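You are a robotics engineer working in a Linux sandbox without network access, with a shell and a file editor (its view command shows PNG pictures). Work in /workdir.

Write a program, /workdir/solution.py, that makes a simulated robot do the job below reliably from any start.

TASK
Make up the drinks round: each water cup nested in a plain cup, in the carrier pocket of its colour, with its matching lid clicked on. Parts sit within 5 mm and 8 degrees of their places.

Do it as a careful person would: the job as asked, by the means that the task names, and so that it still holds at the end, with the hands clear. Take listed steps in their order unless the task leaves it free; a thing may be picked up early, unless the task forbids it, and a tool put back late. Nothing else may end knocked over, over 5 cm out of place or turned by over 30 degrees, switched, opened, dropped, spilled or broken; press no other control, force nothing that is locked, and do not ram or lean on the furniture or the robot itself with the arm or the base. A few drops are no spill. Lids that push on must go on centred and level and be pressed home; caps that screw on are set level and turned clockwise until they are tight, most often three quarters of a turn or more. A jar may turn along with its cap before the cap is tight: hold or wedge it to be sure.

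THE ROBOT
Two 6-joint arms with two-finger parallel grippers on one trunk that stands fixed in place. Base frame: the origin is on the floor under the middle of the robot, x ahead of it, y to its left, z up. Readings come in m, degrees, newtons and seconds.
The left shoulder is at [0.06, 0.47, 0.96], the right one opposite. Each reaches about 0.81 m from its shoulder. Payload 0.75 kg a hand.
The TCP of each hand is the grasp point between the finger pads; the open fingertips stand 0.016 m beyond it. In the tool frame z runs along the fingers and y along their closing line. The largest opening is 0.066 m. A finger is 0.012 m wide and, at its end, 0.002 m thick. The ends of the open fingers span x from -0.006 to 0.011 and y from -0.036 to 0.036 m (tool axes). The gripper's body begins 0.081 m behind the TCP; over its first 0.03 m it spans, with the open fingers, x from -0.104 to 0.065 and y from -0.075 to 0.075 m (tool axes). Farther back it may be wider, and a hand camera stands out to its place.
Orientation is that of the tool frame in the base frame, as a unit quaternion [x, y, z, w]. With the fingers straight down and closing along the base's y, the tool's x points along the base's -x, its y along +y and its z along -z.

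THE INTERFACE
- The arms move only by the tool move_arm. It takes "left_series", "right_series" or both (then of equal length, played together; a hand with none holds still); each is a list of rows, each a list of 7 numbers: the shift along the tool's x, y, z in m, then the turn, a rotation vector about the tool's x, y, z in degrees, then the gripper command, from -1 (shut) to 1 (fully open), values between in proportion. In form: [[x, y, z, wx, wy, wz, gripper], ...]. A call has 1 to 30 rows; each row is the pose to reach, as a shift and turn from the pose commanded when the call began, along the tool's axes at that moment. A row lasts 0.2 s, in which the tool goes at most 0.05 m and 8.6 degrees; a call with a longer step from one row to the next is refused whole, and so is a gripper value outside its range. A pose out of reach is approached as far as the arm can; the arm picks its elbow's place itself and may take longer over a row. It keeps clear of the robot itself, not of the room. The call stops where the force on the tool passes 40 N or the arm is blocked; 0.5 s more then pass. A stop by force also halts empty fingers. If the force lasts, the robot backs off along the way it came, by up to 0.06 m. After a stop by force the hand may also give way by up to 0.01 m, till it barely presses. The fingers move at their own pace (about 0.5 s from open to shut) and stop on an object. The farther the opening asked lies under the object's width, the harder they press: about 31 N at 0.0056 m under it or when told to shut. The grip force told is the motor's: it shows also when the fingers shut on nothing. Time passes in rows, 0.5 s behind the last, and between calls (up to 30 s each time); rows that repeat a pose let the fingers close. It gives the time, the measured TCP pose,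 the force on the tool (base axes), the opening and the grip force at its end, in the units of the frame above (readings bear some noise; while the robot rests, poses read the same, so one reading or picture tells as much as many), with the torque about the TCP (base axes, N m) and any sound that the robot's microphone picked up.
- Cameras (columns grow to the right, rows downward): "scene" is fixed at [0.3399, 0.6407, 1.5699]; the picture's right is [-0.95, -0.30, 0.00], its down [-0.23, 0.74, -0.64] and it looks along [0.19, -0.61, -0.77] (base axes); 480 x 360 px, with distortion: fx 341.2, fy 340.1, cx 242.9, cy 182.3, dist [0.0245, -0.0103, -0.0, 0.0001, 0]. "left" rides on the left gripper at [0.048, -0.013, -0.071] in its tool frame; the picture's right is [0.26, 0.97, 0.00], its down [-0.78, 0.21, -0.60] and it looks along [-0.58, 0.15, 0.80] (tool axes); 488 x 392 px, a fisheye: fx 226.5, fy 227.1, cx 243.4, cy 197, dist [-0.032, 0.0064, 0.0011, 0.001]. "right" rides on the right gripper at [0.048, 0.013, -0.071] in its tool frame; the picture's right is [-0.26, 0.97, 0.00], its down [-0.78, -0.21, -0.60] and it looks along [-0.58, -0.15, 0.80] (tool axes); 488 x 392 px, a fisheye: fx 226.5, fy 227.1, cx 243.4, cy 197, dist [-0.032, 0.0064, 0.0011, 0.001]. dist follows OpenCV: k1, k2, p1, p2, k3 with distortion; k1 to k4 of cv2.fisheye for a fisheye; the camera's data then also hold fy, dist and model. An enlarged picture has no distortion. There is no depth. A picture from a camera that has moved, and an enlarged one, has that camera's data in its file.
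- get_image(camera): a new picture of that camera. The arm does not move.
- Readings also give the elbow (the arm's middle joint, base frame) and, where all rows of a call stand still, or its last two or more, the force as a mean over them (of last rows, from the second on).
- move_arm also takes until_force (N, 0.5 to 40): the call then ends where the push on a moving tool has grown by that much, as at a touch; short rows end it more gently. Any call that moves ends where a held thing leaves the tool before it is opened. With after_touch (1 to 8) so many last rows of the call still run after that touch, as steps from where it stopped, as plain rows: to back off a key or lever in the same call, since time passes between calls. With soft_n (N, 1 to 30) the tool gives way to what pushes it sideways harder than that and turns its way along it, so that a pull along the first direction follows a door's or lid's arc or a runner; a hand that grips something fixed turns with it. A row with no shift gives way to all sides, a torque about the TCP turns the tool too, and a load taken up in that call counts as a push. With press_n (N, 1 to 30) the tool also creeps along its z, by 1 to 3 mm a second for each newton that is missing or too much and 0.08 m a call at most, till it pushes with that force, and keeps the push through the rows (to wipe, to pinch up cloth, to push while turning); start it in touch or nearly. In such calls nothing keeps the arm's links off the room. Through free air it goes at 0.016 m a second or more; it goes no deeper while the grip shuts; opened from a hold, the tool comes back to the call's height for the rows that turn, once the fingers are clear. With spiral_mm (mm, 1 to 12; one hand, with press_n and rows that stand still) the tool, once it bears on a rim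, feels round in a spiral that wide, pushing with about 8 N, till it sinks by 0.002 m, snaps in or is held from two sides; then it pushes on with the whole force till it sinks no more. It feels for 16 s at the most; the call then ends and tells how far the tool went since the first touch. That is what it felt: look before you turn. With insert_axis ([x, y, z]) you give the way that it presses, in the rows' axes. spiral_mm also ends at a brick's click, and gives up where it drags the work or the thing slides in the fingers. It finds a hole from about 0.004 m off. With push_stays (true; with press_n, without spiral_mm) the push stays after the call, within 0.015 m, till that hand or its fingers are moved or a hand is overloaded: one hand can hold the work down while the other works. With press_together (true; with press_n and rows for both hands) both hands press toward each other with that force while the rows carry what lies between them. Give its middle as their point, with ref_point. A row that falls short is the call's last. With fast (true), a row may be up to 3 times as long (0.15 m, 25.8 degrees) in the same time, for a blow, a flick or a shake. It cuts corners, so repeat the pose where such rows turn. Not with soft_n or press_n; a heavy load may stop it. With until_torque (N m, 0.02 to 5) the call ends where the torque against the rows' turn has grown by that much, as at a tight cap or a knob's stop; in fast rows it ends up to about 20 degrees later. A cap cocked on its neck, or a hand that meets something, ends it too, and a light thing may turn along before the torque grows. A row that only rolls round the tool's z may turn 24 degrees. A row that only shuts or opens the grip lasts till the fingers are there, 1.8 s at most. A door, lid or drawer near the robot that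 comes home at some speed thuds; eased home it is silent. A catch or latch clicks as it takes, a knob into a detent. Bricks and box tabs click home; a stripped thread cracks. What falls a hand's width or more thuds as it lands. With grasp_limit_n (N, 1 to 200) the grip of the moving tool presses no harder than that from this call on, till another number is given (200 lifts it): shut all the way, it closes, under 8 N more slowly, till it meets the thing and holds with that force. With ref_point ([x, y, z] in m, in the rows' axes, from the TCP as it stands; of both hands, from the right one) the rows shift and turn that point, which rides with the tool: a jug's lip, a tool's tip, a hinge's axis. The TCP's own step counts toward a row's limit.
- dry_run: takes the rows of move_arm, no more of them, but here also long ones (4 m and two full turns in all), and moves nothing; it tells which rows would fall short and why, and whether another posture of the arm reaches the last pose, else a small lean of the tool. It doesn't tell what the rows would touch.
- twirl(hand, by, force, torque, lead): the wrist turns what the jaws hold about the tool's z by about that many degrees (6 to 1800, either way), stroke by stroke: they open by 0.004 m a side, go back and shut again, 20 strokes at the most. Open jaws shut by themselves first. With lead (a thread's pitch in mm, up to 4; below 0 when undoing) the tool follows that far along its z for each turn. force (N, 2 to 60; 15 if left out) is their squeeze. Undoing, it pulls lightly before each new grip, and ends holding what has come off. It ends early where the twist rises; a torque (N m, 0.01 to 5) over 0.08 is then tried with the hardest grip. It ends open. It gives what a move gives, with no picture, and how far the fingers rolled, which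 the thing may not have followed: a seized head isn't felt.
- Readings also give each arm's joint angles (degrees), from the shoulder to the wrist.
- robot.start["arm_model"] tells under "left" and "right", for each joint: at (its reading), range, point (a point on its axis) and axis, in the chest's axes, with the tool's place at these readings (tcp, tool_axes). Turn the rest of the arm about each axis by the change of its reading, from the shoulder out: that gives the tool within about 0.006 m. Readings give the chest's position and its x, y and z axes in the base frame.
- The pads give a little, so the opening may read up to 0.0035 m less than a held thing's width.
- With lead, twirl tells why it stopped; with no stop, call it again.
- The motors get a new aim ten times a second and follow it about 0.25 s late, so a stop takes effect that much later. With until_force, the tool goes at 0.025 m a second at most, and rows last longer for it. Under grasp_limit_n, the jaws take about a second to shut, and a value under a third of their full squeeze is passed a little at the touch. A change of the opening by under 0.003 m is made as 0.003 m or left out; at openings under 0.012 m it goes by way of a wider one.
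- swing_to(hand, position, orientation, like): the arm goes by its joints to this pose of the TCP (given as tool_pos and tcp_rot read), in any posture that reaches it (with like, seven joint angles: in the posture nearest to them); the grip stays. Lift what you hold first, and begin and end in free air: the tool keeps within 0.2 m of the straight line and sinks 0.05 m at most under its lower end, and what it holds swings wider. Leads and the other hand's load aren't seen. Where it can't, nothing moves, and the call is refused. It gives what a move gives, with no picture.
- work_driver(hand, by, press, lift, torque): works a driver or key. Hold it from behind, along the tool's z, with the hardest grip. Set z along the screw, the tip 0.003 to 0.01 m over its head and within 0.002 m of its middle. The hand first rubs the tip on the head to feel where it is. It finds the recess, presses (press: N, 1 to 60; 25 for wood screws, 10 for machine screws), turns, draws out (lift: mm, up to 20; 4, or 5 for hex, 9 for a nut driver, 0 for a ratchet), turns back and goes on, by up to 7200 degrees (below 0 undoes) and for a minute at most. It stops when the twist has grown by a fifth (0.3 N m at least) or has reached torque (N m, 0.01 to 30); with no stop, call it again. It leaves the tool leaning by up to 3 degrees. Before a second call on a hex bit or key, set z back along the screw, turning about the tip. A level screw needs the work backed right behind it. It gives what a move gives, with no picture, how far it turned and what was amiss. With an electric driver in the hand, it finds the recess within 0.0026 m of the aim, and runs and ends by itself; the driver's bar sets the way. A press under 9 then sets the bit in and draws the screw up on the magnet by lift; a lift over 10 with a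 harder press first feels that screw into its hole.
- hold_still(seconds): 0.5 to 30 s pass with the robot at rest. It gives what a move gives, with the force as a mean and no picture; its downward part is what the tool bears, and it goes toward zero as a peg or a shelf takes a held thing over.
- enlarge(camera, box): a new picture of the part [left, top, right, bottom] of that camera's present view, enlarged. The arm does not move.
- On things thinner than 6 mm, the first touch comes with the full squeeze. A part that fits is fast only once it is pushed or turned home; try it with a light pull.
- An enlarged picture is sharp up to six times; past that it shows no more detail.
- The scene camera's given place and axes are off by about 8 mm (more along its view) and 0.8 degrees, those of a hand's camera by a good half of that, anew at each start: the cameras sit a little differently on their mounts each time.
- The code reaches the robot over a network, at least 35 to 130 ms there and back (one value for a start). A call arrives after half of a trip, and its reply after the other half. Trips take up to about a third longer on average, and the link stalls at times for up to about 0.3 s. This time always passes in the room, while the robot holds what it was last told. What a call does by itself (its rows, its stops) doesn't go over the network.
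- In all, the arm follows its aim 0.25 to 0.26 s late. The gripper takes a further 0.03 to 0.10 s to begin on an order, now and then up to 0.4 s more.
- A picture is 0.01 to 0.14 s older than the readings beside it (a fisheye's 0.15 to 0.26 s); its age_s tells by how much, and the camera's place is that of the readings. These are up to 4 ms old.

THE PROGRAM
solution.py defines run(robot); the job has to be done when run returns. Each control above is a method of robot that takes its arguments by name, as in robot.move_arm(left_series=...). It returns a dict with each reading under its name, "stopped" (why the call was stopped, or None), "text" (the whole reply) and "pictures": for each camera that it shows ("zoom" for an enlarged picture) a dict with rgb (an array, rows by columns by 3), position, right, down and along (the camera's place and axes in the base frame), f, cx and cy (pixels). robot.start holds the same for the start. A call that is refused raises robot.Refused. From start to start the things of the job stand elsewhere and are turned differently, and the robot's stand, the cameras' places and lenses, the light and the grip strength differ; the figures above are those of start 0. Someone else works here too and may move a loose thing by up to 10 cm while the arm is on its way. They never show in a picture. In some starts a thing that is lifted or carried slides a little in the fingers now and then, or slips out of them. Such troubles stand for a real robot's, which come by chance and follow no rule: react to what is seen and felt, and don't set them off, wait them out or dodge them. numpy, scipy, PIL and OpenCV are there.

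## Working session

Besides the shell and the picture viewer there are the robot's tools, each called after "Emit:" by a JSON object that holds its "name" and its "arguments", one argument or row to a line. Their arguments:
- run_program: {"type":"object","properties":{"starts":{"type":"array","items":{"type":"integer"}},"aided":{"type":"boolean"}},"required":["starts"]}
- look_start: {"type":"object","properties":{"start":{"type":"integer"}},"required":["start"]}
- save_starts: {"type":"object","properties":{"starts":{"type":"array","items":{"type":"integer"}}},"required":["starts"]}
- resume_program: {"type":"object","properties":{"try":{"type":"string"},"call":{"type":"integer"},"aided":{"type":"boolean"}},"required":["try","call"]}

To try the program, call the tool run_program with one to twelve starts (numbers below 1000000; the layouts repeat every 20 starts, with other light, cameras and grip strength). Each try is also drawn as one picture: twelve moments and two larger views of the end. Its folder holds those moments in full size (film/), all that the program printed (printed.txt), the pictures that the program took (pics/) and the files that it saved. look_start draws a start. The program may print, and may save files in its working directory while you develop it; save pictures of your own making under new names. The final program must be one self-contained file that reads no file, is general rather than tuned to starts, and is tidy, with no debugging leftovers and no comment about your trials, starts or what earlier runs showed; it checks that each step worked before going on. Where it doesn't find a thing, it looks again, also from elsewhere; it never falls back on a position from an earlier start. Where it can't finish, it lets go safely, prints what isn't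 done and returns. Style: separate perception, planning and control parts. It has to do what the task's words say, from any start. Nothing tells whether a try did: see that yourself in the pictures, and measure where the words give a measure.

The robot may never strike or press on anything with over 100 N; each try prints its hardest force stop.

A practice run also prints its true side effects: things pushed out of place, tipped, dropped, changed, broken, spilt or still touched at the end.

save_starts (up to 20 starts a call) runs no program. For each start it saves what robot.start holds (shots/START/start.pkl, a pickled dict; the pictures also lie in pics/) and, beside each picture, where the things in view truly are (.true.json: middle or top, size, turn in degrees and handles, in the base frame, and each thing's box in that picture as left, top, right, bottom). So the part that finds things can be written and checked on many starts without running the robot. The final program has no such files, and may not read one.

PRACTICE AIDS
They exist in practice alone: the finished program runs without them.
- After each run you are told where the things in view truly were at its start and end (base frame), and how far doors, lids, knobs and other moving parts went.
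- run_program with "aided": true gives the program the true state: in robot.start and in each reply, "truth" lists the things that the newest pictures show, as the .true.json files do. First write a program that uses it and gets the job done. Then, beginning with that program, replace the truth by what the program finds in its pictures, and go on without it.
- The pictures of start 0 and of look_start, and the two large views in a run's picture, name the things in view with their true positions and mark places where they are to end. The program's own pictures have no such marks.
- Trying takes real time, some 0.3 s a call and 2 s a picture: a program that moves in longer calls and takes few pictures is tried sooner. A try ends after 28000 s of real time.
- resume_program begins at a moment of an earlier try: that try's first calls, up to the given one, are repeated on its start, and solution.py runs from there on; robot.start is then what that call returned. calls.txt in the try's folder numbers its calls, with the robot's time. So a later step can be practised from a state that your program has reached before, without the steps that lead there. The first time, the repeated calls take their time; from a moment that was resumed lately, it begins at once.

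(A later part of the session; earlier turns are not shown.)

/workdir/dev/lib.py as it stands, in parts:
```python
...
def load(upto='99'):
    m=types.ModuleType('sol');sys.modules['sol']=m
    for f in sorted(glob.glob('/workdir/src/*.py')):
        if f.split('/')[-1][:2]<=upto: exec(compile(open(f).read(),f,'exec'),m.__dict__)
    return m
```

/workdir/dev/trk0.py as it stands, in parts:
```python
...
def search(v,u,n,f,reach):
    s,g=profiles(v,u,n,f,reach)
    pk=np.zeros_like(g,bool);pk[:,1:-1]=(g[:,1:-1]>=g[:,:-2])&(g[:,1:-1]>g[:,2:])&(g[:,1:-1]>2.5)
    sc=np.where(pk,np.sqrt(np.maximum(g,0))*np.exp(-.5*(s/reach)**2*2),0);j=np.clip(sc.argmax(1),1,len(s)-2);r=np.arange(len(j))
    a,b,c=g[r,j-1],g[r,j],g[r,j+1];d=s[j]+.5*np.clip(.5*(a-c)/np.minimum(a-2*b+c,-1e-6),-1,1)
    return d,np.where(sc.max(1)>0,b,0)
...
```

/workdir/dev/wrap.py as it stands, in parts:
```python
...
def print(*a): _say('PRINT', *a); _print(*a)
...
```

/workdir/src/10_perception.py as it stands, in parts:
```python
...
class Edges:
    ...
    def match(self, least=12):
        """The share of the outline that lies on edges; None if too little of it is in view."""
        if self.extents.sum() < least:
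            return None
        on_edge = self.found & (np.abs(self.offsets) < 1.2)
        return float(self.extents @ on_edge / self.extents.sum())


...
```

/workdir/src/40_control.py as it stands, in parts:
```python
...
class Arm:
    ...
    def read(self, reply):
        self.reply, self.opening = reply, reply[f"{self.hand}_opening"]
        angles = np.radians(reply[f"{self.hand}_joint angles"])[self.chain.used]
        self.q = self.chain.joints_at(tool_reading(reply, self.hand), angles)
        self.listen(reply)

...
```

```bash
cd /workdir && sed -n 250,310p runs/047_start115/log.txt | cut -c1-260; ls runs/047_start115/film runs/047_start115/pics | head -30
```

```text
 DELIVER yellow water cup
   #197 r move n9 err [-0.8  0.5 -3.2] [-0.1  0.2 -0.1] want [17.74, -2.26, 3.26, 0.43, -0.2, -0.63] miss [0.12, 0.11, 0.41, -0.19, -0.37, 0.25] F [16.1, 16.1, -0.3]
  #198 LOOK63 r t371 [ 0.2 -0.2 -0.7] [-0.1  0.   0.1] HELD 0.83 sq0.129 [-0.3  0.4  0.5] [0.1 0.  0. ] C:97 bl:100 yl:95 pc:73 pc:100 gwc:97 
   #199 r move n6 err [-0.2  0.6 -0.7] [0.1 0.2 0.2] want [-0.1, 1.25, 3.09, 0.13, -4.57, -0.25] miss [0.01, 0.16, -0.18, 0.14, 0.2, -0.2] F [2.4, 3.0, 4.2]
  #200 LOOK64 r t374 [ 0.1  0.1 -0.1] [-0.  -0.1 -0. ] HELD 0.91 sq0.126 [-0.1 -0.1  0. ] [-0.1  0.1  0. ] C:98 bl:100 yl:99 pc:95 rwc:100 
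  steered z0.829 [ 0.   0.6 -0.8] [-0.1  0.1  0.1] q [45.9 36.9 67.2  3.9 62.8  4.1]
   #201 r move n9 err [-1.   0.5 -1.4] [-0.1  0.2  0.2] want [-0.09, 3.32, 4.1, 0.12, -7.55, -0.11] miss [0.08, 0.1, 0.04, -0.08, 0.09, -0.13] F [-2.8, -1.6, 3.5]
   #202 r move n3 err [0.4 0.3 0.9] [ 0.1 -0.2  0.3] want [-0.06, 0.3, 0.24, 0.01, -0.78, 0.39] miss [-0.04, -0.17, 0.16, 0.22, -0.21, -0.43] F [2.0, 2.1, 5.5]
   #203 fingers 0.066 -> 0.0660 force 0.1 drift [-0.   0.2  0.3]
   #204 r move n9 err [ 0.9 -0.8 -0.1] [-0.   0.2 -0.2] want [-0.0, -5.25, -7.52, -0.13, 12.76, 0.24] miss [-0.04, 0.38, -0.66, -0.11, 0.44, 0.23] F [-1.1, -0.8, -6.8]
  #205 LOOK65 r t384 [-0.2 -0.1  0.1] [-0.  0.  0.]  C:94 bl:100 yl:96 pc:77 pc:93 pc:87 rwc:100 bwc:100 gwc:100 ywc:98 
 SEATED yellow water cup [0.4 0.3 1. ] [  -0.5   -0.5 -162. ] 0.9840498174498902 [444.8 -51.2 773.2]
STEP at call 205
TAKE right red lid [ 328.8 -336.   754.9] pocket 0 tilt 36 cost 7.6
   #206 r move n22 err [ 1.5 -0.   0. ] [-0.5 -0.3  0.3] want [-43.66, -36.8, 72.68, 47.17, -13.27, -115.71] miss [0.37, -0.05, -0.13, -0.18, -0.45, 0.01] F [10.4, 0.0, -2.3]
  #207 LOOK66 r t391 [-0.3  2.7  2. ] [0.7 0.1 0.3]  gl:100 rl:100 ywc:95 
   #208 r move n13 err [-0.3 -1.3  0.7] [-0.  -0.  -0.2] want [-0.74, 15.53, 3.03, 13.6, -10.66, -20.92] miss [-0.27, -0.17, 0.05, -0.16, 0.08, 0.13] F [1.9, -2.1, 5.5]
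  #209 LOOK67 r t395 [ 0.1 -0.1  0.2] [-0.1  0.2 -0. ]  gl:100 rl:92 ywc:91 
  steered z0.779 [-0.2 -1.6  1. ] [-0.1  0.1  0.5] q [   1.4   14.1  139.1   64.6   43.4 -132.3]
   #210 r move n6 err [-0.4 -0.7  0.6] [ 0.2 -0.   0. ] want [0.24, 5.39, 0.1, 6.31, -2.45, -7.78] miss [-0.29, -0.06, -0.01, -0.22, 0.3, -0.01] F [0.0, -0.8, 5.2]
  #211 LOOK68 r t398 [ 0.  -0.1  0.3] [ 0.  0. -0.]  gl:99 rl:88 ywc:55 
  steered z0.755 [-0.4 -0.7  0.9] [ 0.2 -0.   0.4] q [   1.3   19.4  139.2   70.6   41.3 -140.1]
   #212 fingers 0.040 -> 0.0498 force 10.1 drift [-0.3 -0.5 -0.7]
   #213 r move n11 err [1.6 1.2 0. ] [-0.2 -0.3  0.3] want [0.02, -20.72, -2.66, -19.47, 12.76, 27.86] miss [0.44, 0.04, -0.09, 0.13, -0.34, -0.1] F [-0.8, 1.3, -9.2]
  #214 LOOK69 r t404 [-0.1 -0.  -0.4] [-0.  -0.1 -0. ] HELD 0.98 sq0.006 [ 0.5  1.1 -1.8] [0.8 0.9 1.4] ywc:85 
STEP at call 214
 DELIVER red lid
   #215 ODD {'stopped': 'stopped in row 23 (right hand): the held thing left the tool; the commanded pose is now the measured one'}
   #215 r move n19 err [-52.4 -33.   -0.1] [-0.2  0.4 -0.7] want [40.44, 57.3, -97.29, -33.04, -0.44, 90.46] miss [-3.41, -14.1, 26.71, 5.2, -10.97, -8.53] F [0.9, 1.1, 0.1]
PRINT Setback: the right arm was stopped: stopped in row 23 (right hand): the held thing left the tool; the commanded pose is now the measured one
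STEP at call 216
   #218 r move n8 err [-1.9  0.1 -1.4] [0.3 0.1 0. ] want [3.99, -18.56, 5.2, -19.8, 21.93, 35.52] miss [-0.12, -0.3, 0.71, 0.41, -0.3, -0.18] F [12.1, 10.7, 0.1]
  #219 LOOK70 r t414 [ 0.2 -0.1 -1.1] [-0.  0.  0.]  C:92 bl:100 pc:69 pc:83 pc:82 rwc:100 bwc:100 gwc:100 ywc:100 MISSING 1
   #220 r move n11 err [ 2.2 -1.6  1.9] [-0.1 -0.4 -0.1] want [-29.51, -48.01, 46.37, -0.35, 14.8, -0.16] miss [-0.29, 0.14, -0.43, -0.09, -0.11, -0.19] F [9.8, 3.0, 2.6]
   #222 l move n10 err [0.6 0.8 0.6] [ 0.1  0.  -0. ] want [32.02, 40.5, -36.05, 0.21, -7.51, -0.3] miss [-0.07, 0.11, -0.29, -0.07, 0.21, -0.11] F [-9.8, 10.5, -4.2]
  #223 LOOK71 l t422 [ 0.3  0.2 -0.8] [-0.1  0.  -0.2]  C:89 gl:100 bl:100 yl:76 rwc:100 bwc:100 gwc:98 MISSING 1
   #224 l move n10 err [ 2.  -1.4  2.7] [ 0.  -0.9  0.2] want [-31.79, -40.15, 36.5, -0.02, 7.33, 0.4] miss [0.41, -0.22, -0.24, -0.14, -0.42, 0.58] F [8.8, -3.9, 2.6]
   #226 r move n9 err [-0.8 -2.5 -0.8] [ 0.   0.3 -0.3] want [29.75, 36.65, -32.33, 0.09, -4.36, 0.5] miss [-0.32, 0.09, -0.01, 0.01, 0.27, 0.01] F [-9.5, -9.5, -4.6]
  #227 LOOK72 r t430 [ 0.6 -0.1 -0.2] [ 0.1  0.  -0.1]  C:84 gl:100 yl:91 pc:44 bwc:99 ywc:100 MISSING 1
   #228 r move n5 err [-2.  -0.2 -1. ] [-0.  -0.1 -0.1] want [-3.51, 11.89, -15.34, -0.04, -10.84, 0.08] miss [0.0, -0.46, 0.95, -0.07, -0.54, 0.11] F [-12.4, -9.4, -3.9]
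  #229 LOOK73 r t433 [-0.5  0.2  0.1] [-0.1 -0.  -0. ]  C:92 pc:77 rwc:100 bwc:100 gwc:100 ywc:100 MISSING 1
   #230 r move n10 err [-0.7  2.9  0.1] [ 0.1 -0.  -0.2] want [-13.97, -34.65, 42.33, 0.17, 8.39, -0.51] miss [0.54, -0.15, 0.13, -0.02, 0.0, 0.71] F [9.9, 6.0, 0.4]
  #231 LOOK74 r t437 [-0.2 -0.7  0.7] [-0. -0. -0.]  gl:100 MISSING 1
   #232 r move n7 err [-0.6 -0.6 -0.1] [-0.   0.1  0. ] want [25.54, 8.71, -9.31, 0.03, 0.64, -0.62] miss [-0.08, -0.05, 0.07, -0.03, 0.07, -0.11] F [-6.5, -9.2, -5.0]
  #233 LOOK75 r t440 [ 0.5  0.2 -0.2] [0.1 0.  0. ]  gl:100 gwc:100 ywc:100 MISSING 1
   #234 r move n9 err [ 0.6 -2.   2.6] [ 0.1 -0.3 -0.1] want [-37.67, -22.24, 13.86, 0.05, 6.27, -0.08] miss [-0.56, -0.1, -0.38, 0.17, 0.2, -0.42] F [10.6, 4.1, 3.7]
   #236 l move n9 err [-0.3 -1.  -1.4] [ 0.   0.2 -0.1] want [37.99, 24.12, -15.45, 0.04, -5.97, -0.46] miss [0.17, 0.13, 0.11, -0.03, -0.02, 0.11] F [-5.7, 8.9, -2.9]
  #237 LOOK76 l t448 [ 0.1 -0.1  0.7] [ 0.1 -0.1  0.1]  bl:100 yl:97 rwc:81 gwc:99 ywc:100 MISSING 1
   #238 l move n7 err [ 0.1  1.2 -0.5] [-0.1 -0.1 -0.1] want [-25.76, -9.19, 10.01, 0.12, -0.99, -0.33] miss [-0.29, 0.01, 0.1, 0.14, -0.16, -0.41] F [10.3, -5.8, 2.2]
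  #239 LOOK77 l t452 [-0.8  0.5 -0.1] [ 0.   0.1 -0.1]  bl:100 yl:100 MISSING 1
   #240 l move n5 err [0.7 0.9 1.6] [ 0.1 -0.4  0. ] want [-5.72, -14.97, 13.12, -0.15, 1.85, 0.64] miss [-0.16, -0.2, -0.13, -0.07, -0.07, -0.15] F [9.8, -2.5, 1.7]
  #241 LOOK78 l t454 [-0.1  0.1 -0.2] [ 0.  0. -0.]  bl:100 MISSING 1
   #242 l move n9 err [ 0.6  1.2 -1.7] [-0.  -0.1  0.3] want [10.52, 38.62, -41.6, 0.1, 0.06, -0.03] miss [-0.15, 0.12, 0.17, -0.01, -0.36, 0.12] F [-10.7, 7.9, -5.6]
  #243 LOOK79 l t458 [-0.  -0.1 -0.2] [-0. -0. -0.]  C:97 gl:100 yl:99 gwc:100 MISSING 1
   #244 l move n9 err [-0.2 -2.1  2.6] [-0.  -0.1  0.1] want [-16.77, -37.98, 33.51, -0.03, 5.82, 0.04] miss [0.51, -0.14, -0.37, -0.08, 0.4, 0.57] F [9.7, -3.6, 2.7]
   #246 r move n9 err [-1.1  2.1 -0.1] [-0.1 -0.1 -0. ] want [17.18, 37.56, -33.08, -0.27, -5.19, 0.64] miss [0.33, -0.25, 0.39, -0.15, -0.19, 0.37] F [-11.8, -8.3, -4.0]
  #247 LOOK80 r t466 [-0.1  0.   0.2] [-0.1 -0.  -0. ]  C:89 gl:100 yl:98 ywc:100 MISSING 1
   #248 r move n9 err [-1.9 -0.8  1. ] [ 0.1 -0.2  0. ] want [-12.02, -37.54, 40.68, 0.3, -0.41, -0.82] miss [-0.28, -0.54, 0.22, 0.11, 0.14, -0.34] F [8.9, 4.0, 2.9]
  #249 LOOK81 r t470 [-0.2 -0.2  0.1] [ 0.1 -0.   0. ]   MISSING 1
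   #250 r move n7 err [ 1.1 -0.8  1.6] [-0.1 -0.2  0.1] want [-9.01, 26.69, -26.09, -0.26, -0.39, 0.8] miss [-0.05, 0.04, -0.34, -0.13, 0.13, -0.11] F [-11.9, -1.1, -5.1]
  #251 LOOK82 r t473 [-0.1  0.1  0.2] [ 0.1 -0.   0. ]   MISSING 1
runs/047_start115/film:
00_0s.png
01_30s.png
02_73s.png
03_98s.png
04_135s.png
05_192s.png
06_244s.png
07_348s.png
08_437s.png
09_546s.png
10_754s.png
11_809s.png

runs/047_start115/pics:
000_left.json
000_left.png
000_right.json
000_right.png
000_scene.json
000_scene.png
006_left.json
006_left.png
011_right.json
011_right.png
014_right.json
014_right.png
016_right.json
016_right.png
021_left.json
```

View /workdir/runs/047_start115/film.png

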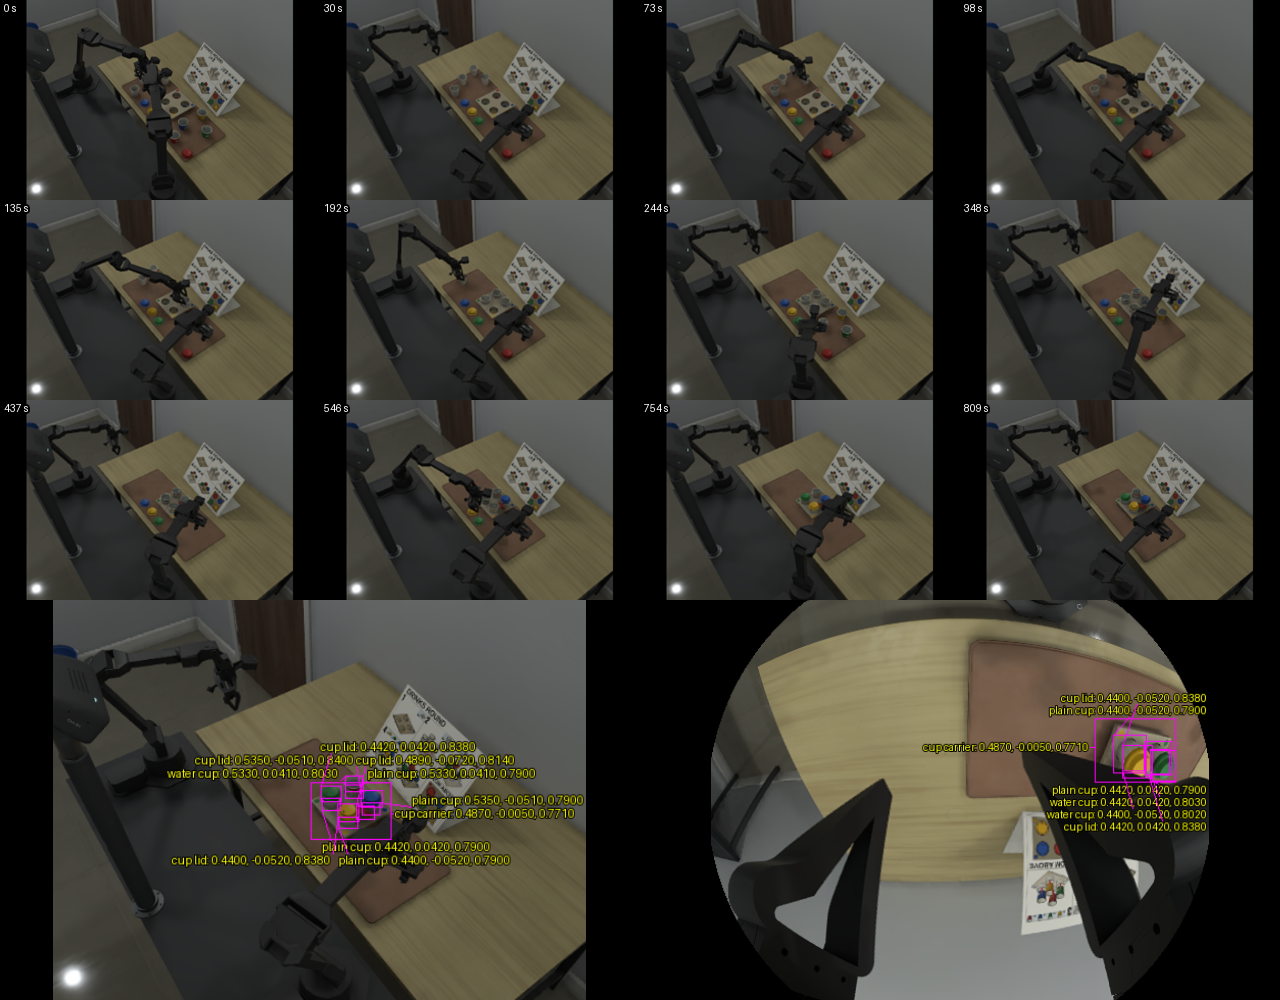

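```bash
cd /workdir && cat dev/sheet.py; python3 dev/sheet.py 047_start115 211-219; python3 - <<'E'
import pickle,sys,numpy as np
sys.path.insert(0,'/workdir/dev')
D=pickle.load(open('runs/047_start115/dev.pkl','rb'))
for n,name,kw,r in D['calls']:
    if 211<=n<=217:
        print(n,name,{k:v for k,v in r.items() if k in('stopped','right_opening','right_finger_force','right_tool_pos','heard','right_ft_force','time_s')})
for L in D['looks']:
    if L['n'] in (211,214,219):
        print(L['n'],[ (t.get('name'),t.get('middle'),t.get('turn'),t.get('size')) for t in L['truth'] if 'lid' in t.get('name','')])
E
```

```text
import sys,cv2,glob,numpy as np
run=sys.argv[1]; ns=sys.argv[2:]
fs=sorted(glob.glob(f'/workdir/runs/{run}/pics/*.png'))
sel=[]
for n in ns:
    if '-' in n:
        a,b=map(int,n.split('-')); sel+=[f for f in fs if a<=int(f.split('/')[-1][:3])<=b]
    else: sel+=[f for f in fs if int(f.split('/')[-1][:3])==int(n)]
ims=[]
for f in sel:
    im=cv2.imread(f); im=cv2.resize(im,(488,392)); im=np.clip(im*(170/np.percentile(im.mean(2),85)),0,255).astype(np.uint8)
    cv2.putText(im,f.split('/')[-1][:-4],(3,18),0,0.6,(0,255,255),2); ims.append(im)
c=3 if len(ims)<=9 else 4
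while len(ims)%c: ims.append(ims[0]*0)
m=np.vstack([np.hstack(ims[i:i+c]) for i in range(0,len(ims),c)])
if c==4: m=cv2.resize(m,None,fx=.8,fy=.8,interpolation=cv2.INTER_AREA)
cv2.imwrite('/workdir/pics/m.png',m); print(len(sel))
2
211 get_image {'stopped': None}
212 move_arm {'stopped': None, 'time_s': 400.2, 'right_tool_pos': [0.3365, -0.3397, 0.7875], 'right_ft_force': [-1.4, 1.1, -0.3], 'right_opening': 0.0498, 'right_finger_force': 10.1}
213 move_arm {'stopped': None, 'time_s': 403.7, 'right_tool_pos': [0.3329, -0.3363, 0.8931], 'right_ft_force': [-0.8, 1.3, -9.2], 'right_opening': 0.0489, 'right_finger_force': 8.8}
214 get_image {'stopped': None}
215 move_arm {'stopped': 'stopped in row 23 (right hand): the held thing left the tool; the commanded pose is now the measured one', 'time_s': 409.8, 'right_tool_pos': [0.5207, -0.0306, 0.8894], 'right_ft_force': [0.9, 1.1, 0.1], 'right_opening': 0.0399, 'right_finger_force': 0.0}
216 get_image {'stopped': None}
217 swing_to {'stopped': None, 'time_s': 411.0, 'right_tool_pos': [0.5207, -0.0311, 0.8853], 'right_ft_force': [-2.1, -1.1, 3.1], 'right_opening': 0.0399, 'right_finger_force': 0.1}
211 [('cup lid', None, None, [0.066, 0.066, 0.017]), ('cup lid', None, None, [0.066, 0.066, 0.017]), ('cup lid', None, None, [0.066, 0.066, 0.017]), ('cup lid', None, None, [0.066, 0.066, 0.017])]
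214 [('cup lid', None, None, [0.066, 0.066, 0.017]), ('cup lid', None, None, [0.066, 0.066, 0.017]), ('cup lid', None, None, [0.066, 0.066, 0.017]), ('cup lid', None, None, [0.066, 0.066, 0.017])]
219 [('cup lid', None, None, [0.066, 0.066, 0.017]), ('cup lid', None, None, [0.066, 0.066, 0.017]), ('cup lid', None, None, [0.066, 0.066, 0.017]), ('cup lid', None, None, [0.066, 0.066, 0.017])]
```

View /workdir/pics/m.png

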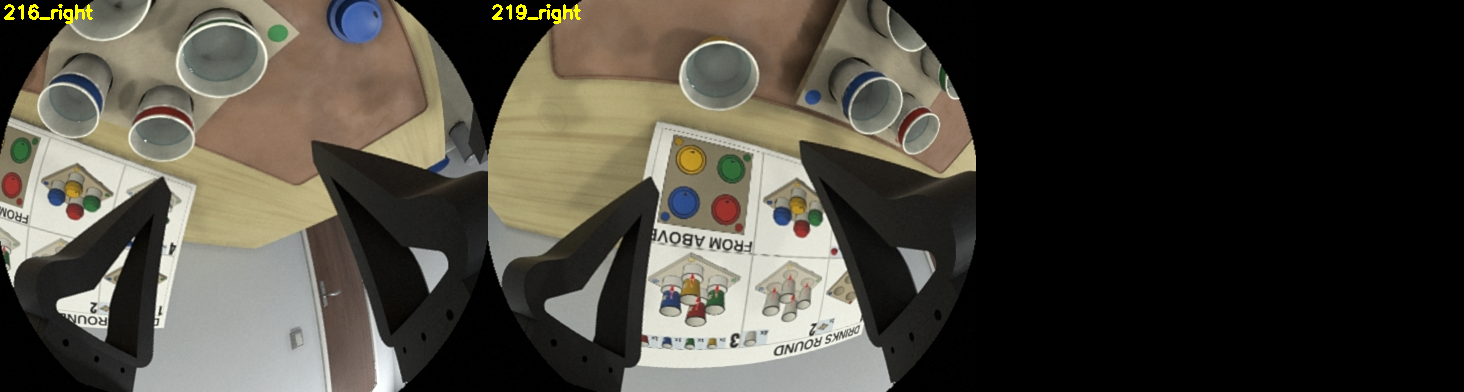

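```bash
cd /workdir && ls runs/047_start115/pics | sed -n 120,175p | tr '\n' ' '; sed -n 205,225p runs/047_start115/calls.txt | cut -c1-200; grep -h "HELD" runs/047_start1*/log.txt | wc -l; grep -h -A0 "left the tool" runs/04[2-7]_start*/printed.txt | cut -c1-120
```

```text
207_right.png 209_right.json 209_right.png 216_right.json 216_right.png 219_right.json 219_right.png 222_right.json 222_right.png 227_right.json 227_right.png 231_right.json 231_right.png 233_right.json 233_right.png 235_right.json 235_right.png 240_right.json 240_right.png 243_right.json 243_right.png 245_right.json 245_right.png 247_right.json 247_right.png 250_right.json 250_right.png 252_right.json 252_right.png 256_right.json 256_right.png 260_left.json 260_left.png 264_right.json 264_right.png 266_right.json 266_right.png 269_right.json 269_right.png 271_right.json 271_right.png 275_left.json 275_left.png 277_left.json 277_left.png 279_left.json 279_left.png 281_left.json 281_left.png 286_right.json 286_right.png 288_right.json 288_right.png 290_right.json 290_right.png 292_right.json 205 384.6 s get_image
206 390.6 s move_arm
207 390.7 s get_image
208 394.8 s move_arm
209 395.0 s get_image
210 397.5 s move_arm
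211 397.7 s get_image
212 400.2 s move_arm
213 403.7 s move_arm
214 403.9 s get_image
215 409.8 s move_arm
216 410.0 s get_image
217 411.0 s swing_to
218 413.9 s move_arm
219 414.1 s get_image
220 418.1 s move_arm
221 418.9 s swing_to
222 422.2 s move_arm
223 422.4 s get_image
224 426.5 s move_arm
225 427.4 s swing_to
453
Setback: the right arm was stopped: stopped in row 22 (right hand): the held thing left the tool; the commanded pose is 
--
Setback: the left arm was stopped: stopped in row 9 (left hand): the held thing left the tool; the commanded pose is now
Setback: the left arm was stopped: stopped in row 6 (left hand): the held thing left the tool; the commanded pose is now
--
Setback: the left arm was stopped: stopped in row 8 (left hand): the held thing left the tool; the commanded pose is now
--
Setback: the right arm was stopped: stopped in row 23 (right hand): the held thing left the tool; the commanded pose is 
```

```bash
cd /workdir && python3 - <<'E'
import pickle,cv2,numpy as np
D=pickle.load(open('runs/047_start115/dev.pkl','rb'))
ims=[]
for i in (68,69,70,71,72,73):
    L=D['looks'][i]; im=cv2.imdecode(L['pic']['rgb'],1)[...,::-1].copy()
    im=np.clip(im*(170/np.percentile(im.mean(2),85)),0,255).astype(np.uint8)
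    cv2.putText(im,'LOOK%d'%i,(3,18),0,0.6,(0,255,255),2); ims.append(im)
    print(i,[ {k:v for k,v in t.items() if k not in('box','size','name')} for t in L['truth'] if 'lid' in t.get('name','')])
cv2.imwrite('pics/m.png',np.vstack([np.hstack(ims[:3]),np.hstack(ims[3:])]))
E
grep -l "left the tool" runs/04[2-7]_start*/printed.txt
```

```text
68 [{'centre': [0.325, -0.336, 0.763], 'yaw': -68.0, 'tilt': 0, 'foot_top_z': [0.755, 0.772]}, {'centre': [0.335, 0.131, 0.763], 'yaw': -90.0, 'tilt': 0, 'foot_top_z': [0.755, 0.772]}, {'centre': [0.324, -0.048, 0.763], 'yaw': -66.0, 'tilt': 0, 'foot_top_z': [0.755, 0.772]}, {'centre': [0.334, 0.041, 0.763], 'yaw': -90.0, 'tilt': 0, 'foot_top_z': [0.755, 0.772]}]
69 [{'centre': [0.326, -0.333, 0.866], 'yaw': -67.0, 'tilt': 1, 'foot_top_z': [0.857, 0.876]}, {'centre': [0.335, 0.131, 0.763], 'yaw': -90.0, 'tilt': 0, 'foot_top_z': [0.755, 0.772]}, {'centre': [0.324, -0.048, 0.763], 'yaw': -66.0, 'tilt': 0, 'foot_top_z': [0.755, 0.772]}, {'centre': [0.334, 0.041, 0.763], 'yaw': -90.0, 'tilt': 0, 'foot_top_z': [0.755, 0.772]}]
70 [{'centre': [0.486, -0.067, 0.816], 'yaw': -97.0, 'tilt': 112, 'foot_top_z': [0.777, 0.854]}, {'centre': [0.335, 0.131, 0.763], 'yaw': -90.0, 'tilt': 0, 'foot_top_z': [0.755, 0.772]}, {'centre': [0.324, -0.048, 0.763], 'yaw': -66.0, 'tilt': 0, 'foot_top_z': [0.755, 0.772]}, {'centre': [0.334, 0.041, 0.763], 'yaw': -90.0, 'tilt': 0, 'foot_top_z': [0.755, 0.772]}]
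71 [{'centre': [0.486, -0.067, 0.816], 'yaw': -97.0, 'tilt': 112, 'foot_top_z': [0.777, 0.854]}, {'centre': [0.335, 0.131, 0.763], 'yaw': -90.0, 'tilt': 0, 'foot_top_z': [0.755, 0.772]}, {'centre': [0.324, -0.048, 0.763], 'yaw': -66.0, 'tilt': 0, 'foot_top_z': [0.755, 0.772]}, {'centre': [0.334, 0.041, 0.763], 'yaw': -90.0, 'tilt': 0, 'foot_top_z': [0.755, 0.772]}]
72 [{'centre': [0.486, -0.067, 0.816], 'yaw': -97.0, 'tilt': 112, 'foot_top_z': [0.777, 0.854]}, {'centre': [0.335, 0.131, 0.763], 'yaw': -90.0, 'tilt': 0, 'foot_top_z': [0.755, 0.772]}, {'centre': [0.324, -0.048, 0.763], 'yaw': -66.0, 'tilt': 0, 'foot_top_z': [0.755, 0.772]}, {'centre': [0.334, 0.041, 0.763], 'yaw': -90.0, 'tilt': 0, 'foot_top_z': [0.755, 0.772]}]
73 [{'centre': [0.486, -0.067, 0.816], 'yaw': -97.0, 'tilt': 112, 'foot_top_z': [0.777, 0.854]}, {'centre': [0.335, 0.131, 0.763], 'yaw': -90.0, 'tilt': 0, 'foot_top_z': [0.755, 0.772]}, {'centre': [0.324, -0.048, 0.763], 'yaw': -66.0, 'tilt': 0, 'foot_top_z': [0.755, 0.772]}, {'centre': [0.334, 0.041, 0.763], 'yaw': -90.0, 'tilt': 0, 'foot_top_z': [0.755, 0.772]}]
runs/042_start88/printed.txt
runs/043_start83/printed.txt
runs/047_start102/printed.txt
runs/047_start115/printed.txt
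```

View /workdir/pics/m.png

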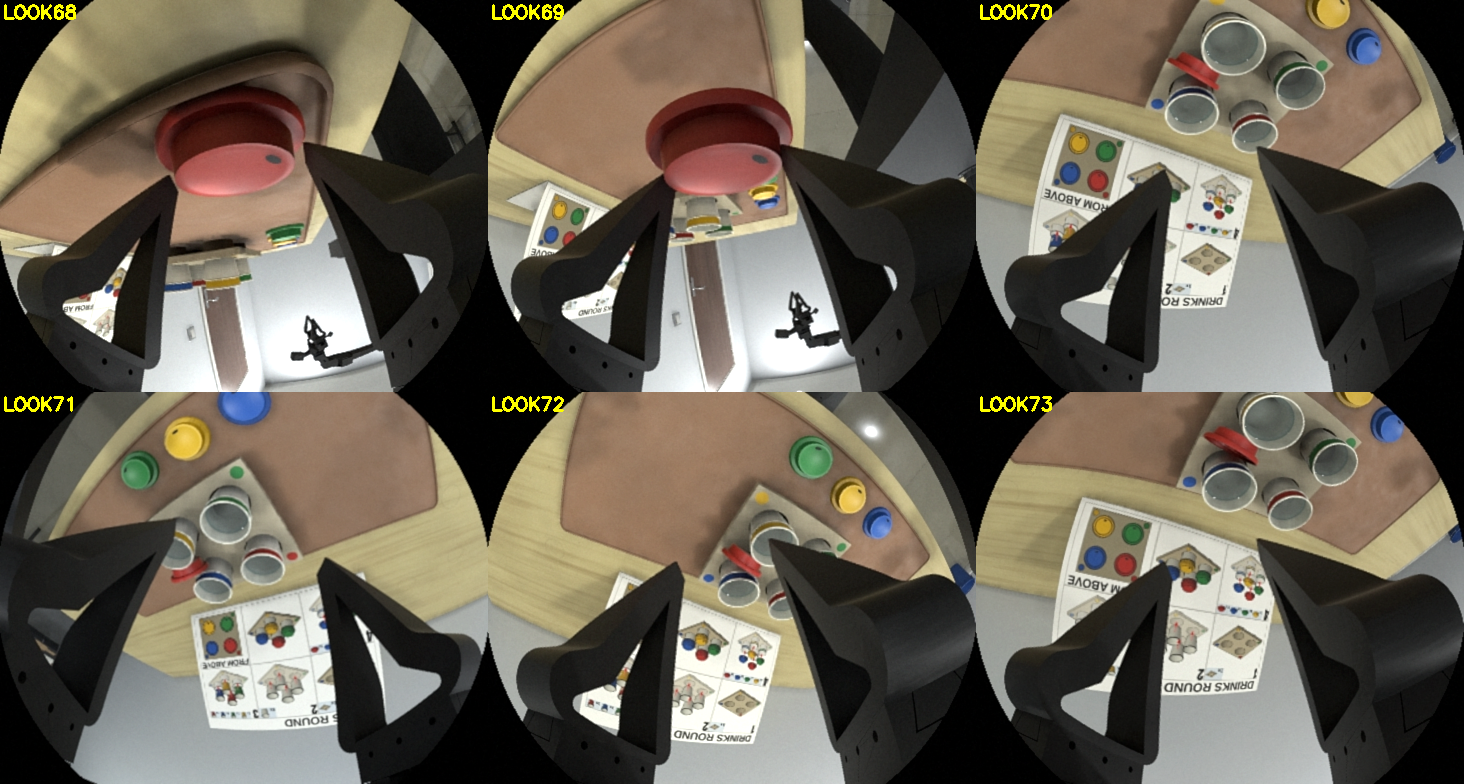

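```bash
cd /workdir && cat > dev/lh.py <<'E'
import re,glob,sys,pickle,numpy as np
rows=[]
for d in sorted(sum([glob.glob('/workdir/runs/'+g) for g in sys.argv[1:]],[])):
    try: L=open(d+'/log.txt').read().splitlines(); D=pickle.load(open(d+'/dev.pkl','rb'))
    except Exception as e: continue
    calls={n:r for n,_,_,r in D['calls']}
    i=0
    for i,l in enumerate(L):
        m=re.match(r'TAKE (\w+) (\w+) lid .*tilt (\d+)',l)
        if not m: continue
        hand=m[1]; seq=[];z=None;n0=None
        for k in L[i+1:]:
            if k.startswith('TAKE') or ' push ' in k or 'PRINT' in k: 
                if 'PRINT' in k: seq.append(k[6:70])
                break
            f=re.search(r'#(\d+) fingers 0.040 -> (\S+) force (\S+)',k)
            if f: n0=int(f[1]); seq.append('op%s'%f[2][2:])
            s=re.search(r'steered z0.75\d \[(.*?)\]',k)
            if s and n0 is None: z=s[1].split()
            h=re.search(r'#(\d+) LOOK.*HELD (\S+) sq\S+ \[(.*?)\] \[(.*?)\]',k)
            if h:
                n=int(h[1])-1
                while hand+'_opening' not in calls[n]: n-=1
                v=[float(x) for x in h[3].split()]; w=[float(x) for x in h[4].split()]
                seq.append('[%.1f F%.1f dz%.1f r%.1f]'%(calls[n][hand+'_opening']*1000,calls[n][hand+'_finger_force'],v[2],np.hypot(*w[:2])))
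        rows.append((int(m[3]),d[-12:],hand[0],z,' '.join(seq[:5])))
for r in sorted(rows,key=lambda r:r[0]): print(*r)
E
python3 dev/lh.py '047_*' '043_*' | cut -c1-200
```

```text
12 047_start110 l ['0.5', '0.', '-0.1'] op0495 [49.5 F9.1 dz0.5 r0.2] [49.5 F9.3 dz0.1 r0.2]
12 047_start112 l ['0.5', '-0.2', '1.'] op0493 [49.3 F8.3 dz0.1 r0.3] [49.3 F8.6 dz0.3 r0.2] [49.3 F8.4 dz-0.1 r0.4]
16 /043_start82 r ['0.6', '0.8', '0.5'] op0498 [49.8 F8.8 dz0.2 r0.1] [49.8 F9.4 dz-0.0 r0.1] [49.8 F8.7 dz0.0 r0.3]
16 /043_start82 r ['0.3', '0.1', '0.1'] op0493 [49.3 F8.7 dz0.6 r0.2] [49.3 F9.2 dz-0.0 r0.0] [49.3 F8.2 dz-0.4 r0.4]
16 /043_start83 r ['-1.2', '0.1', '0.3'] op0499 [49.9 F9.3 dz0.1 r0.2] [49.9 F9.7 dz0.1 r0.2] [49.9 F10.1 dz0.1 r0.1]
16 /043_start88 r ['-0.1', '0.5', '0.5'] op0499 [49.9 F9.0 dz0.2 r0.3] [49.9 F8.8 dz0.1 r0.1] [49.9 F8.7 dz-0.1 r0.3]
16 047_start102 r ['-0.6', '0.1', '0.'] op0500 [50.0 F10.3 dz0.3 r0.4] [50.0 F10.5 dz0.0 r0.1] [50.0 F9.9 dz-0.3 r0.3]
16 047_start102 r ['-0.4', '-0.5', '0.9'] op0496 [49.6 F9.5 dz0.4 r0.1] [49.6 F10.0 dz0.0 r0.1] [49.6 F9.4 dz-0.3 r0.3]
16 047_start103 r ['0.', '-0.3', '0.3'] op0499 [49.9 F7.5 dz0.8 r0.2] [49.9 F8.9 dz0.0 r0.2] [49.9 F7.8 dz0.3 r0.1]
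16 047_start108 r ['-0.9', '-0.1', '-1.4'] op0503 [50.3 F8.4 dz0.6 r0.2] [50.3 F8.6 dz-0.0 r0.1] [50.3 F8.7 dz0.3 r0.1]
16 047_start109 r ['-0.2', '0.5', '0.3'] op0493 [49.3 F10.1 dz1.2 r0.2] [49.3 F10.2 dz0.1 r0.0] [49.3 F10.4 dz0.1 r0.1]
16 047_start111 r None Setback: the yellow lid has moved
16 047_start111 l ['0.1', '-0.4', '1.'] op0498 [49.8 F8.5 dz0.2 r0.5] [49.8 F8.4 dz-0.1 r0.3]
16 047_start114 r ['0.8', '0.2', '1.1'] op0493 [49.3 F8.9 dz0.5 r0.6] [49.3 F9.1 dz-0.1 r0.0] [49.3 F9.2 dz0.2 r0.1]
16 047_start115 l ['-0.2', '-0.2', '-0.9'] op0501 [50.1 F10.3 dz0.5 r0.4] [49.5 F8.8 dz-2.0 r0.5] [49.5 F9.4 dz0.4 r0.3]
16 047_start115 r ['-0.4', '0.5', '0.3'] op0498 [49.8 F8.6 dz0.3 r0.3] [49.8 F8.7 dz0.1 r0.0] [49.8 F8.8 dz0.3 r0.3]
20 /043_start77 l ['-0.3', '0.2', '-0.'] op0503 [50.3 F8.1 dz0.6 r0.4] [50.3 F7.7 dz0.1 r0.2] [50.3 F8.3 dz0.2 r0.2]
20 /043_start77 l ['-1.1', '-0.', '-0.5'] op0496 [49.6 F9.4 dz0.4 r0.1] [49.6 F9.5 dz0.0 r0.0] [49.6 F9.3 dz0.3 r0.2]
20 /043_start83 r ['-0.5', '-0.6', '1.6'] op0497 [49.7 F10.2 dz0.1 r0.3] [49.7 F9.5 dz-0.2 r0.1] [49.7 F9.5 dz0.4 r0.2]
20 /043_start88 r ['-0.8', '-0.', '-0.1'] op0501 [50.1 F8.0 dz0.3 r0.2] [50.1 F8.4 dz-0.1 r0.0] [50.1 F8.7 dz0.0 r0.2]
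20 047_start103 r ['0.5', '0.5', '0.8'] op0499 [49.9 F8.2 dz0.3 r0.6] [49.9 F7.8 dz-0.0 r0.3] [49.9 F8.5 dz0.1 r0.2]
20 047_start108 r ['-0.', '-0.5', '-0.2'] op0500 [50.0 F9.2 dz0.4 r0.2] [50.0 F9.3 dz-0.1 r0.1] [50.0 F9.4 dz0.2 r0.1]
20 047_start110 r ['0.4', '0.1', '0.4'] op0502 [50.2 F8.2 dz0.5 r0.3] [50.2 F8.8 dz0.2 r0.5] [50.2 F7.9 dz0.2 r0.3]
20 047_start111 r ['0.1', '-0.3', '1.3'] op0498 [49.3 F8.3 dz0.7 r2.9] [49.3 F8.0 dz0.1 r0.3] [49.3 F8.3 dz0.1 r0.2]
20 047_start112 l ['-1.3', '0.1', '-0.1'] op0500 [49.6 F9.1 dz-0.7 r2.5] [49.6 F7.9 dz0.1 r0.2] [49.6 F8.6 dz-0.0 r0.1]
20 047_start113 l ['-0.4', '0.3', '-1.3'] op0504 [50.4 F8.2 dz0.5 r0.2] [50.4 F8.8 dz0.0 r0.1] [50.4 F8.3 dz-0.1 r0.1]
20 047_start113 l ['0.6', '0.', '-0.1'] op0494 [49.4 F9.1 dz0.5 r0.6] [49.4 F9.0 dz0.0 r0.1] [49.4 F8.7 dz-0.3 r0.3]
20 047_start117 l ['-0.3', '-1.', '-0.'] op0499 [49.9 F9.5 dz0.4 r0.3] [49.9 F9.6 dz0.0 r0.1] [49.9 F9.7 dz-0.2 r0.2]
20 047_start117 l ['-0.2', '-0.1', '0.4'] op0492 [49.2 F9.2 dz0.4 r0.2] [49.2 F9.5 dz-0.0 r0.1] [49.2 F9.2 dz-0.2 r0.2]
24 /043_start77 l ['-0.3', '0.', '-1.3'] op0500 [50.0 F9.3 dz1.1 r0.3] [50.0 F8.8 dz0.0 r0.0] [50.0 F9.6 dz-0.3 r0.4]
24 /043_start83 r ['0.8', '0.4', '-0.1'] op0494 [49.4 F10.7 dz0.5 r0.2] [49.4 F10.0 dz-0.1 r0.1] [49.4 F10.0 dz-0.3 r0.4]
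24 /043_start88 r ['-0.7', '0.2', '-1.'] op0504 [50.4 F9.0 dz0.4 r0.2] [50.4 F8.5 dz-0.1 r0.2] [49.5 F9.0 dz-2.4 r1.1]
24 047_start103 r ['-0.9', '0.3', '-1.2'] op0499 [49.9 F8.5 dz0.6 r0.2] [49.9 F8.4 dz-0.1 r0.1] [49.9 F8.5 dz0.0 r0.2]
24 047_start108 r ['0.7', '0.4', '0.3'] op0503 [50.3 F9.5 dz1.8 r0.1] [50.3 F9.5 dz-0.1 r0.1] [50.3 F9.3 dz-0.1 r0.1]
24 047_start109 r ['-0.7', '0.2', '-0.9'] op0502 [50.2 F10.3 dz0.1 r0.3] [50.2 F10.0 dz-0.1 r0.2] [50.2 F10.0 dz0.1 r0.1]
24 047_start114 l ['-0.3', '-0.2', '0.8'] op0491 [49.1 F9.5 dz0.1 r0.2] [49.1 F8.5 dz0.3 r0.3] [49.1 F8.6 dz-0.5 r0.8]
24 047_start117 l ['-0.3', '0.6', '-0.9'] op0499 [49.9 F10.0 dz0.6 r0.6] [49.9 F9.4 dz0.1 r0.2] [49.9 F9.3 dz-0.0 r0.2]
24 047_start119 l ['-0.2', '0.2', '0.5'] op0501 [50.1 F8.2 dz0.4 r0.5] [50.1 F7.7 dz0.1 r0.2] [50.1 F8.1 dz-0.5 r0.6]
28 047_start109 l ['1.', '-0.6', '0.3'] op0495 [49.5 F9.6 dz0.5 r0.1] [49.5 F9.5 dz0.2 r0.4] [49.5 F10.1 dz-0.2 r0.3]
28 047_start110 r ['-0.8', '-0.3', '-0.2'] op0495 [49.5 F8.6 dz0.7 r0.7] [49.5 F8.9 dz-0.1 r0.1] [49.5 F9.2 dz-0.1 r0.4]
28 047_start114 l ['-0.4', '0.1', '1.1'] op0495 [49.5 F9.0 dz0.4 r0.3] [49.4 F8.9 dz0.2 r0.1] [49.4 F9.6 dz-0.2 r0.3]
28 047_start119 l ['-0.1', '-0.', '-0.9'] op0507 [50.7 F8.3 dz0.3 r0.3] [50.7 F7.8 dz0.1 r0.3] [50.7 F7.7 dz-0.1 r0.2]
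32 /043_start77 l ['0.7', '-0.6', '0.1'] op0500 [50.0 F9.3 dz0.2 r0.2] [50.0 F8.8 dz0.0 r0.3] [50.0 F8.9 dz-0.1 r0.1]
32 /043_start82 l ['1.1', '-0.6', '0.8'] op0496 [49.6 F8.1 dz0.7 r0.9] [49.6 F8.6 dz-0.0 r0.4] [49.6 F7.8 dz0.1 r0.1]
32 /043_start88 r ['0.2', '-0.1', '1.1'] op0501 [50.1 F8.9 dz0.6 r0.5] [50.1 F8.6 dz0.0 r0.3] [50.1 F8.4 dz-0.1 r0.2]
32 047_start102 l ['-0.5', '-0.7', '-0.2'] op0496 [49.6 F10.0 dz0.2 r0.3] [49.2 F9.3 dz-0.1 r0.4] [49.2 F9.2 dz-0.2 r0.2]
32 047_start108 r ['-0.4', '0.5', '0.1'] op0500 [50.0 F9.1 dz1.1 r0.1] [50.0 F8.7 dz-0.1 r0.2] [50.0 F8.8 dz-0.1 r0.2]
32 047_start109 r ['0.1', '-0.9', '1.9'] op0490 [49.0 F10.0 dz0.9 r0.3] [49.0 F9.9 dz-0.2 r0.2] [49.0 F10.1 dz-0.4 r0.4]
32 047_start111 r ['0.', '0.2', '0.5'] op0493 [49.3 F8.2 dz0.3 r0.3] [49.3 F8.6 dz-0.0 r0.1] [49.3 F8.3 dz0.0 r0.0]
32 047_start111 r ['-1.2', '0.3', '-0.5'] op0496 [49.6 F8.3 dz0.9 r0.2] [49.0 F8.0 dz-1.8 r0.3] [49.0 F8.4 dz0.0 r0.0]
32 047_start112 l ['0.4', '-1.1', '0.1'] op0496 [49.6 F8.4 dz0.2 r0.2] [49.6 F8.7 dz-0.1 r0.1] [49.6 F9.2 dz-0.1 r0.0]
32 047_start112 l ['0.4', '-1.1', '0.6'] op0496 [49.6 F8.9 dz0.2 r0.3] [49.6 F8.3 dz0.0 r0.1] [49.6 F8.7 dz0.1 r0.3]
32 047_start113 l ['0.8', '0.5', '-0.6'] op0496 [49.6 F9.2 dz1.0 r0.4] [48.8 F8.2 dz-2.9 r1.1] [48.8 F8.9 dz-0.3 r0.1]
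32 047_start113 l ['0.6', '-0.1', '-1.6'] op0508 [50.8 F8.8 dz0.3 r0.3] [50.8 F8.3 dz0.0 r0.2] [50.8 F8.6 dz0.1 r0.2] [50.8 F8.2 dz-0.1 r0.0]
32 047_start115 r ['-0.1', '0.1', '-0.'] op0492 [49.2 F8.3 dz0.3 r0.1] [49.2 F8.3 dz-0.2 r0.2] [49.2 F8.9 dz0.1 r0.1]
32 047_start117 l ['0.4', '-1.', '-0.1'] op0499 [49.9 F8.5 dz0.5 r0.0] [49.9 F8.3 dz-0.1 r0.1] [49.9 F8.3 dz-0.1 r0.1]
36 /043_start83 r ['0.1', '-0.4', '-0.3'] op0499 [49.9 F9.6 dz0.6 r0.2] [49.9 F9.6 dz0.1 r0.2] [49.9 F9.7 dz-0.2 r0.1]
36 047_start114 r ['0.5', '-0.1', '0.8'] op0495 [49.5 F8.6 dz0.4 r0.4] [49.5 F8.3 dz0.1 r0.4] [49.5 F7.7 dz0.1 r0.1]
36 047_start115 r ['-0.4', '-0.7', '0.9'] op0498 [48.9 F8.8 dz-1.8 r1.2] Setback: the right arm was stopped: stopped in row 23 (right han
40 047_start103 r ['0.6', '0.2', '0.8'] op0495 [49.5 F8.6 dz0.8 r0.2] [49.1 F8.5 dz0.1 r0.3] [49.1 F8.3 dz0.1 r0.1]
40 047_start110 r ['0.4', '-0.4', '1.'] op0488 [48.8 F9.1 dz-0.1 r0.2] [48.8 F8.4 dz-0.0 r0.3] [48.8 F8.4 dz0.1 r0.1]
40 047_start119 l ['0.7', '-0.', '-0.'] op0498 [49.8 F7.8 dz0.3 r0.1] [49.2 F8.7 dz-1.1 r0.3] [49.2 F9.1 dz0.0 r0.1]
44 047_start119 r ['1.', '0.3', '0.9'] op0495 [49.5 F8.7 dz0.2 r0.2] [49.5 F8.7 dz-0.0 r0.1] [49.5 F8.9 dz-0.0 r0.2]
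48 /043_start82 l ['-0.2', '0.2', '-0.3'] op0490 [49.0 F9.2 dz-0.3 r0.2] [48.4 F9.3 dz-1.8 r0.4] [48.4 F9.2 dz0.0 r0.3] [48.4 F8.9 dz-0.0 r0.0]
48 047_start102 l ['-0.2', '0.5', '-1.2'] op0496 [49.6 F10.4 dz2.3 r0.7] [49.6 F10.3 dz-0.3 r0.5] [49.6 F9.7 dz0.0 r0.1]
48 047_start111 r ['0.7', '0.1', '0.3'] op0498 [49.8 F7.9 dz0.6 r0.4] [49.8 F7.4 dz0.0 r0.1] [49.8 F8.1 dz-0.0 r0.0]
52 047_start110 r ['0.5', '0.', '-0.1'] op0502 [50.2 F8.1 dz1.0 r0.3] [50.2 F8.0 dz-0.1 r0.2] [50.2 F8.5 dz0.0 r0.0]
```

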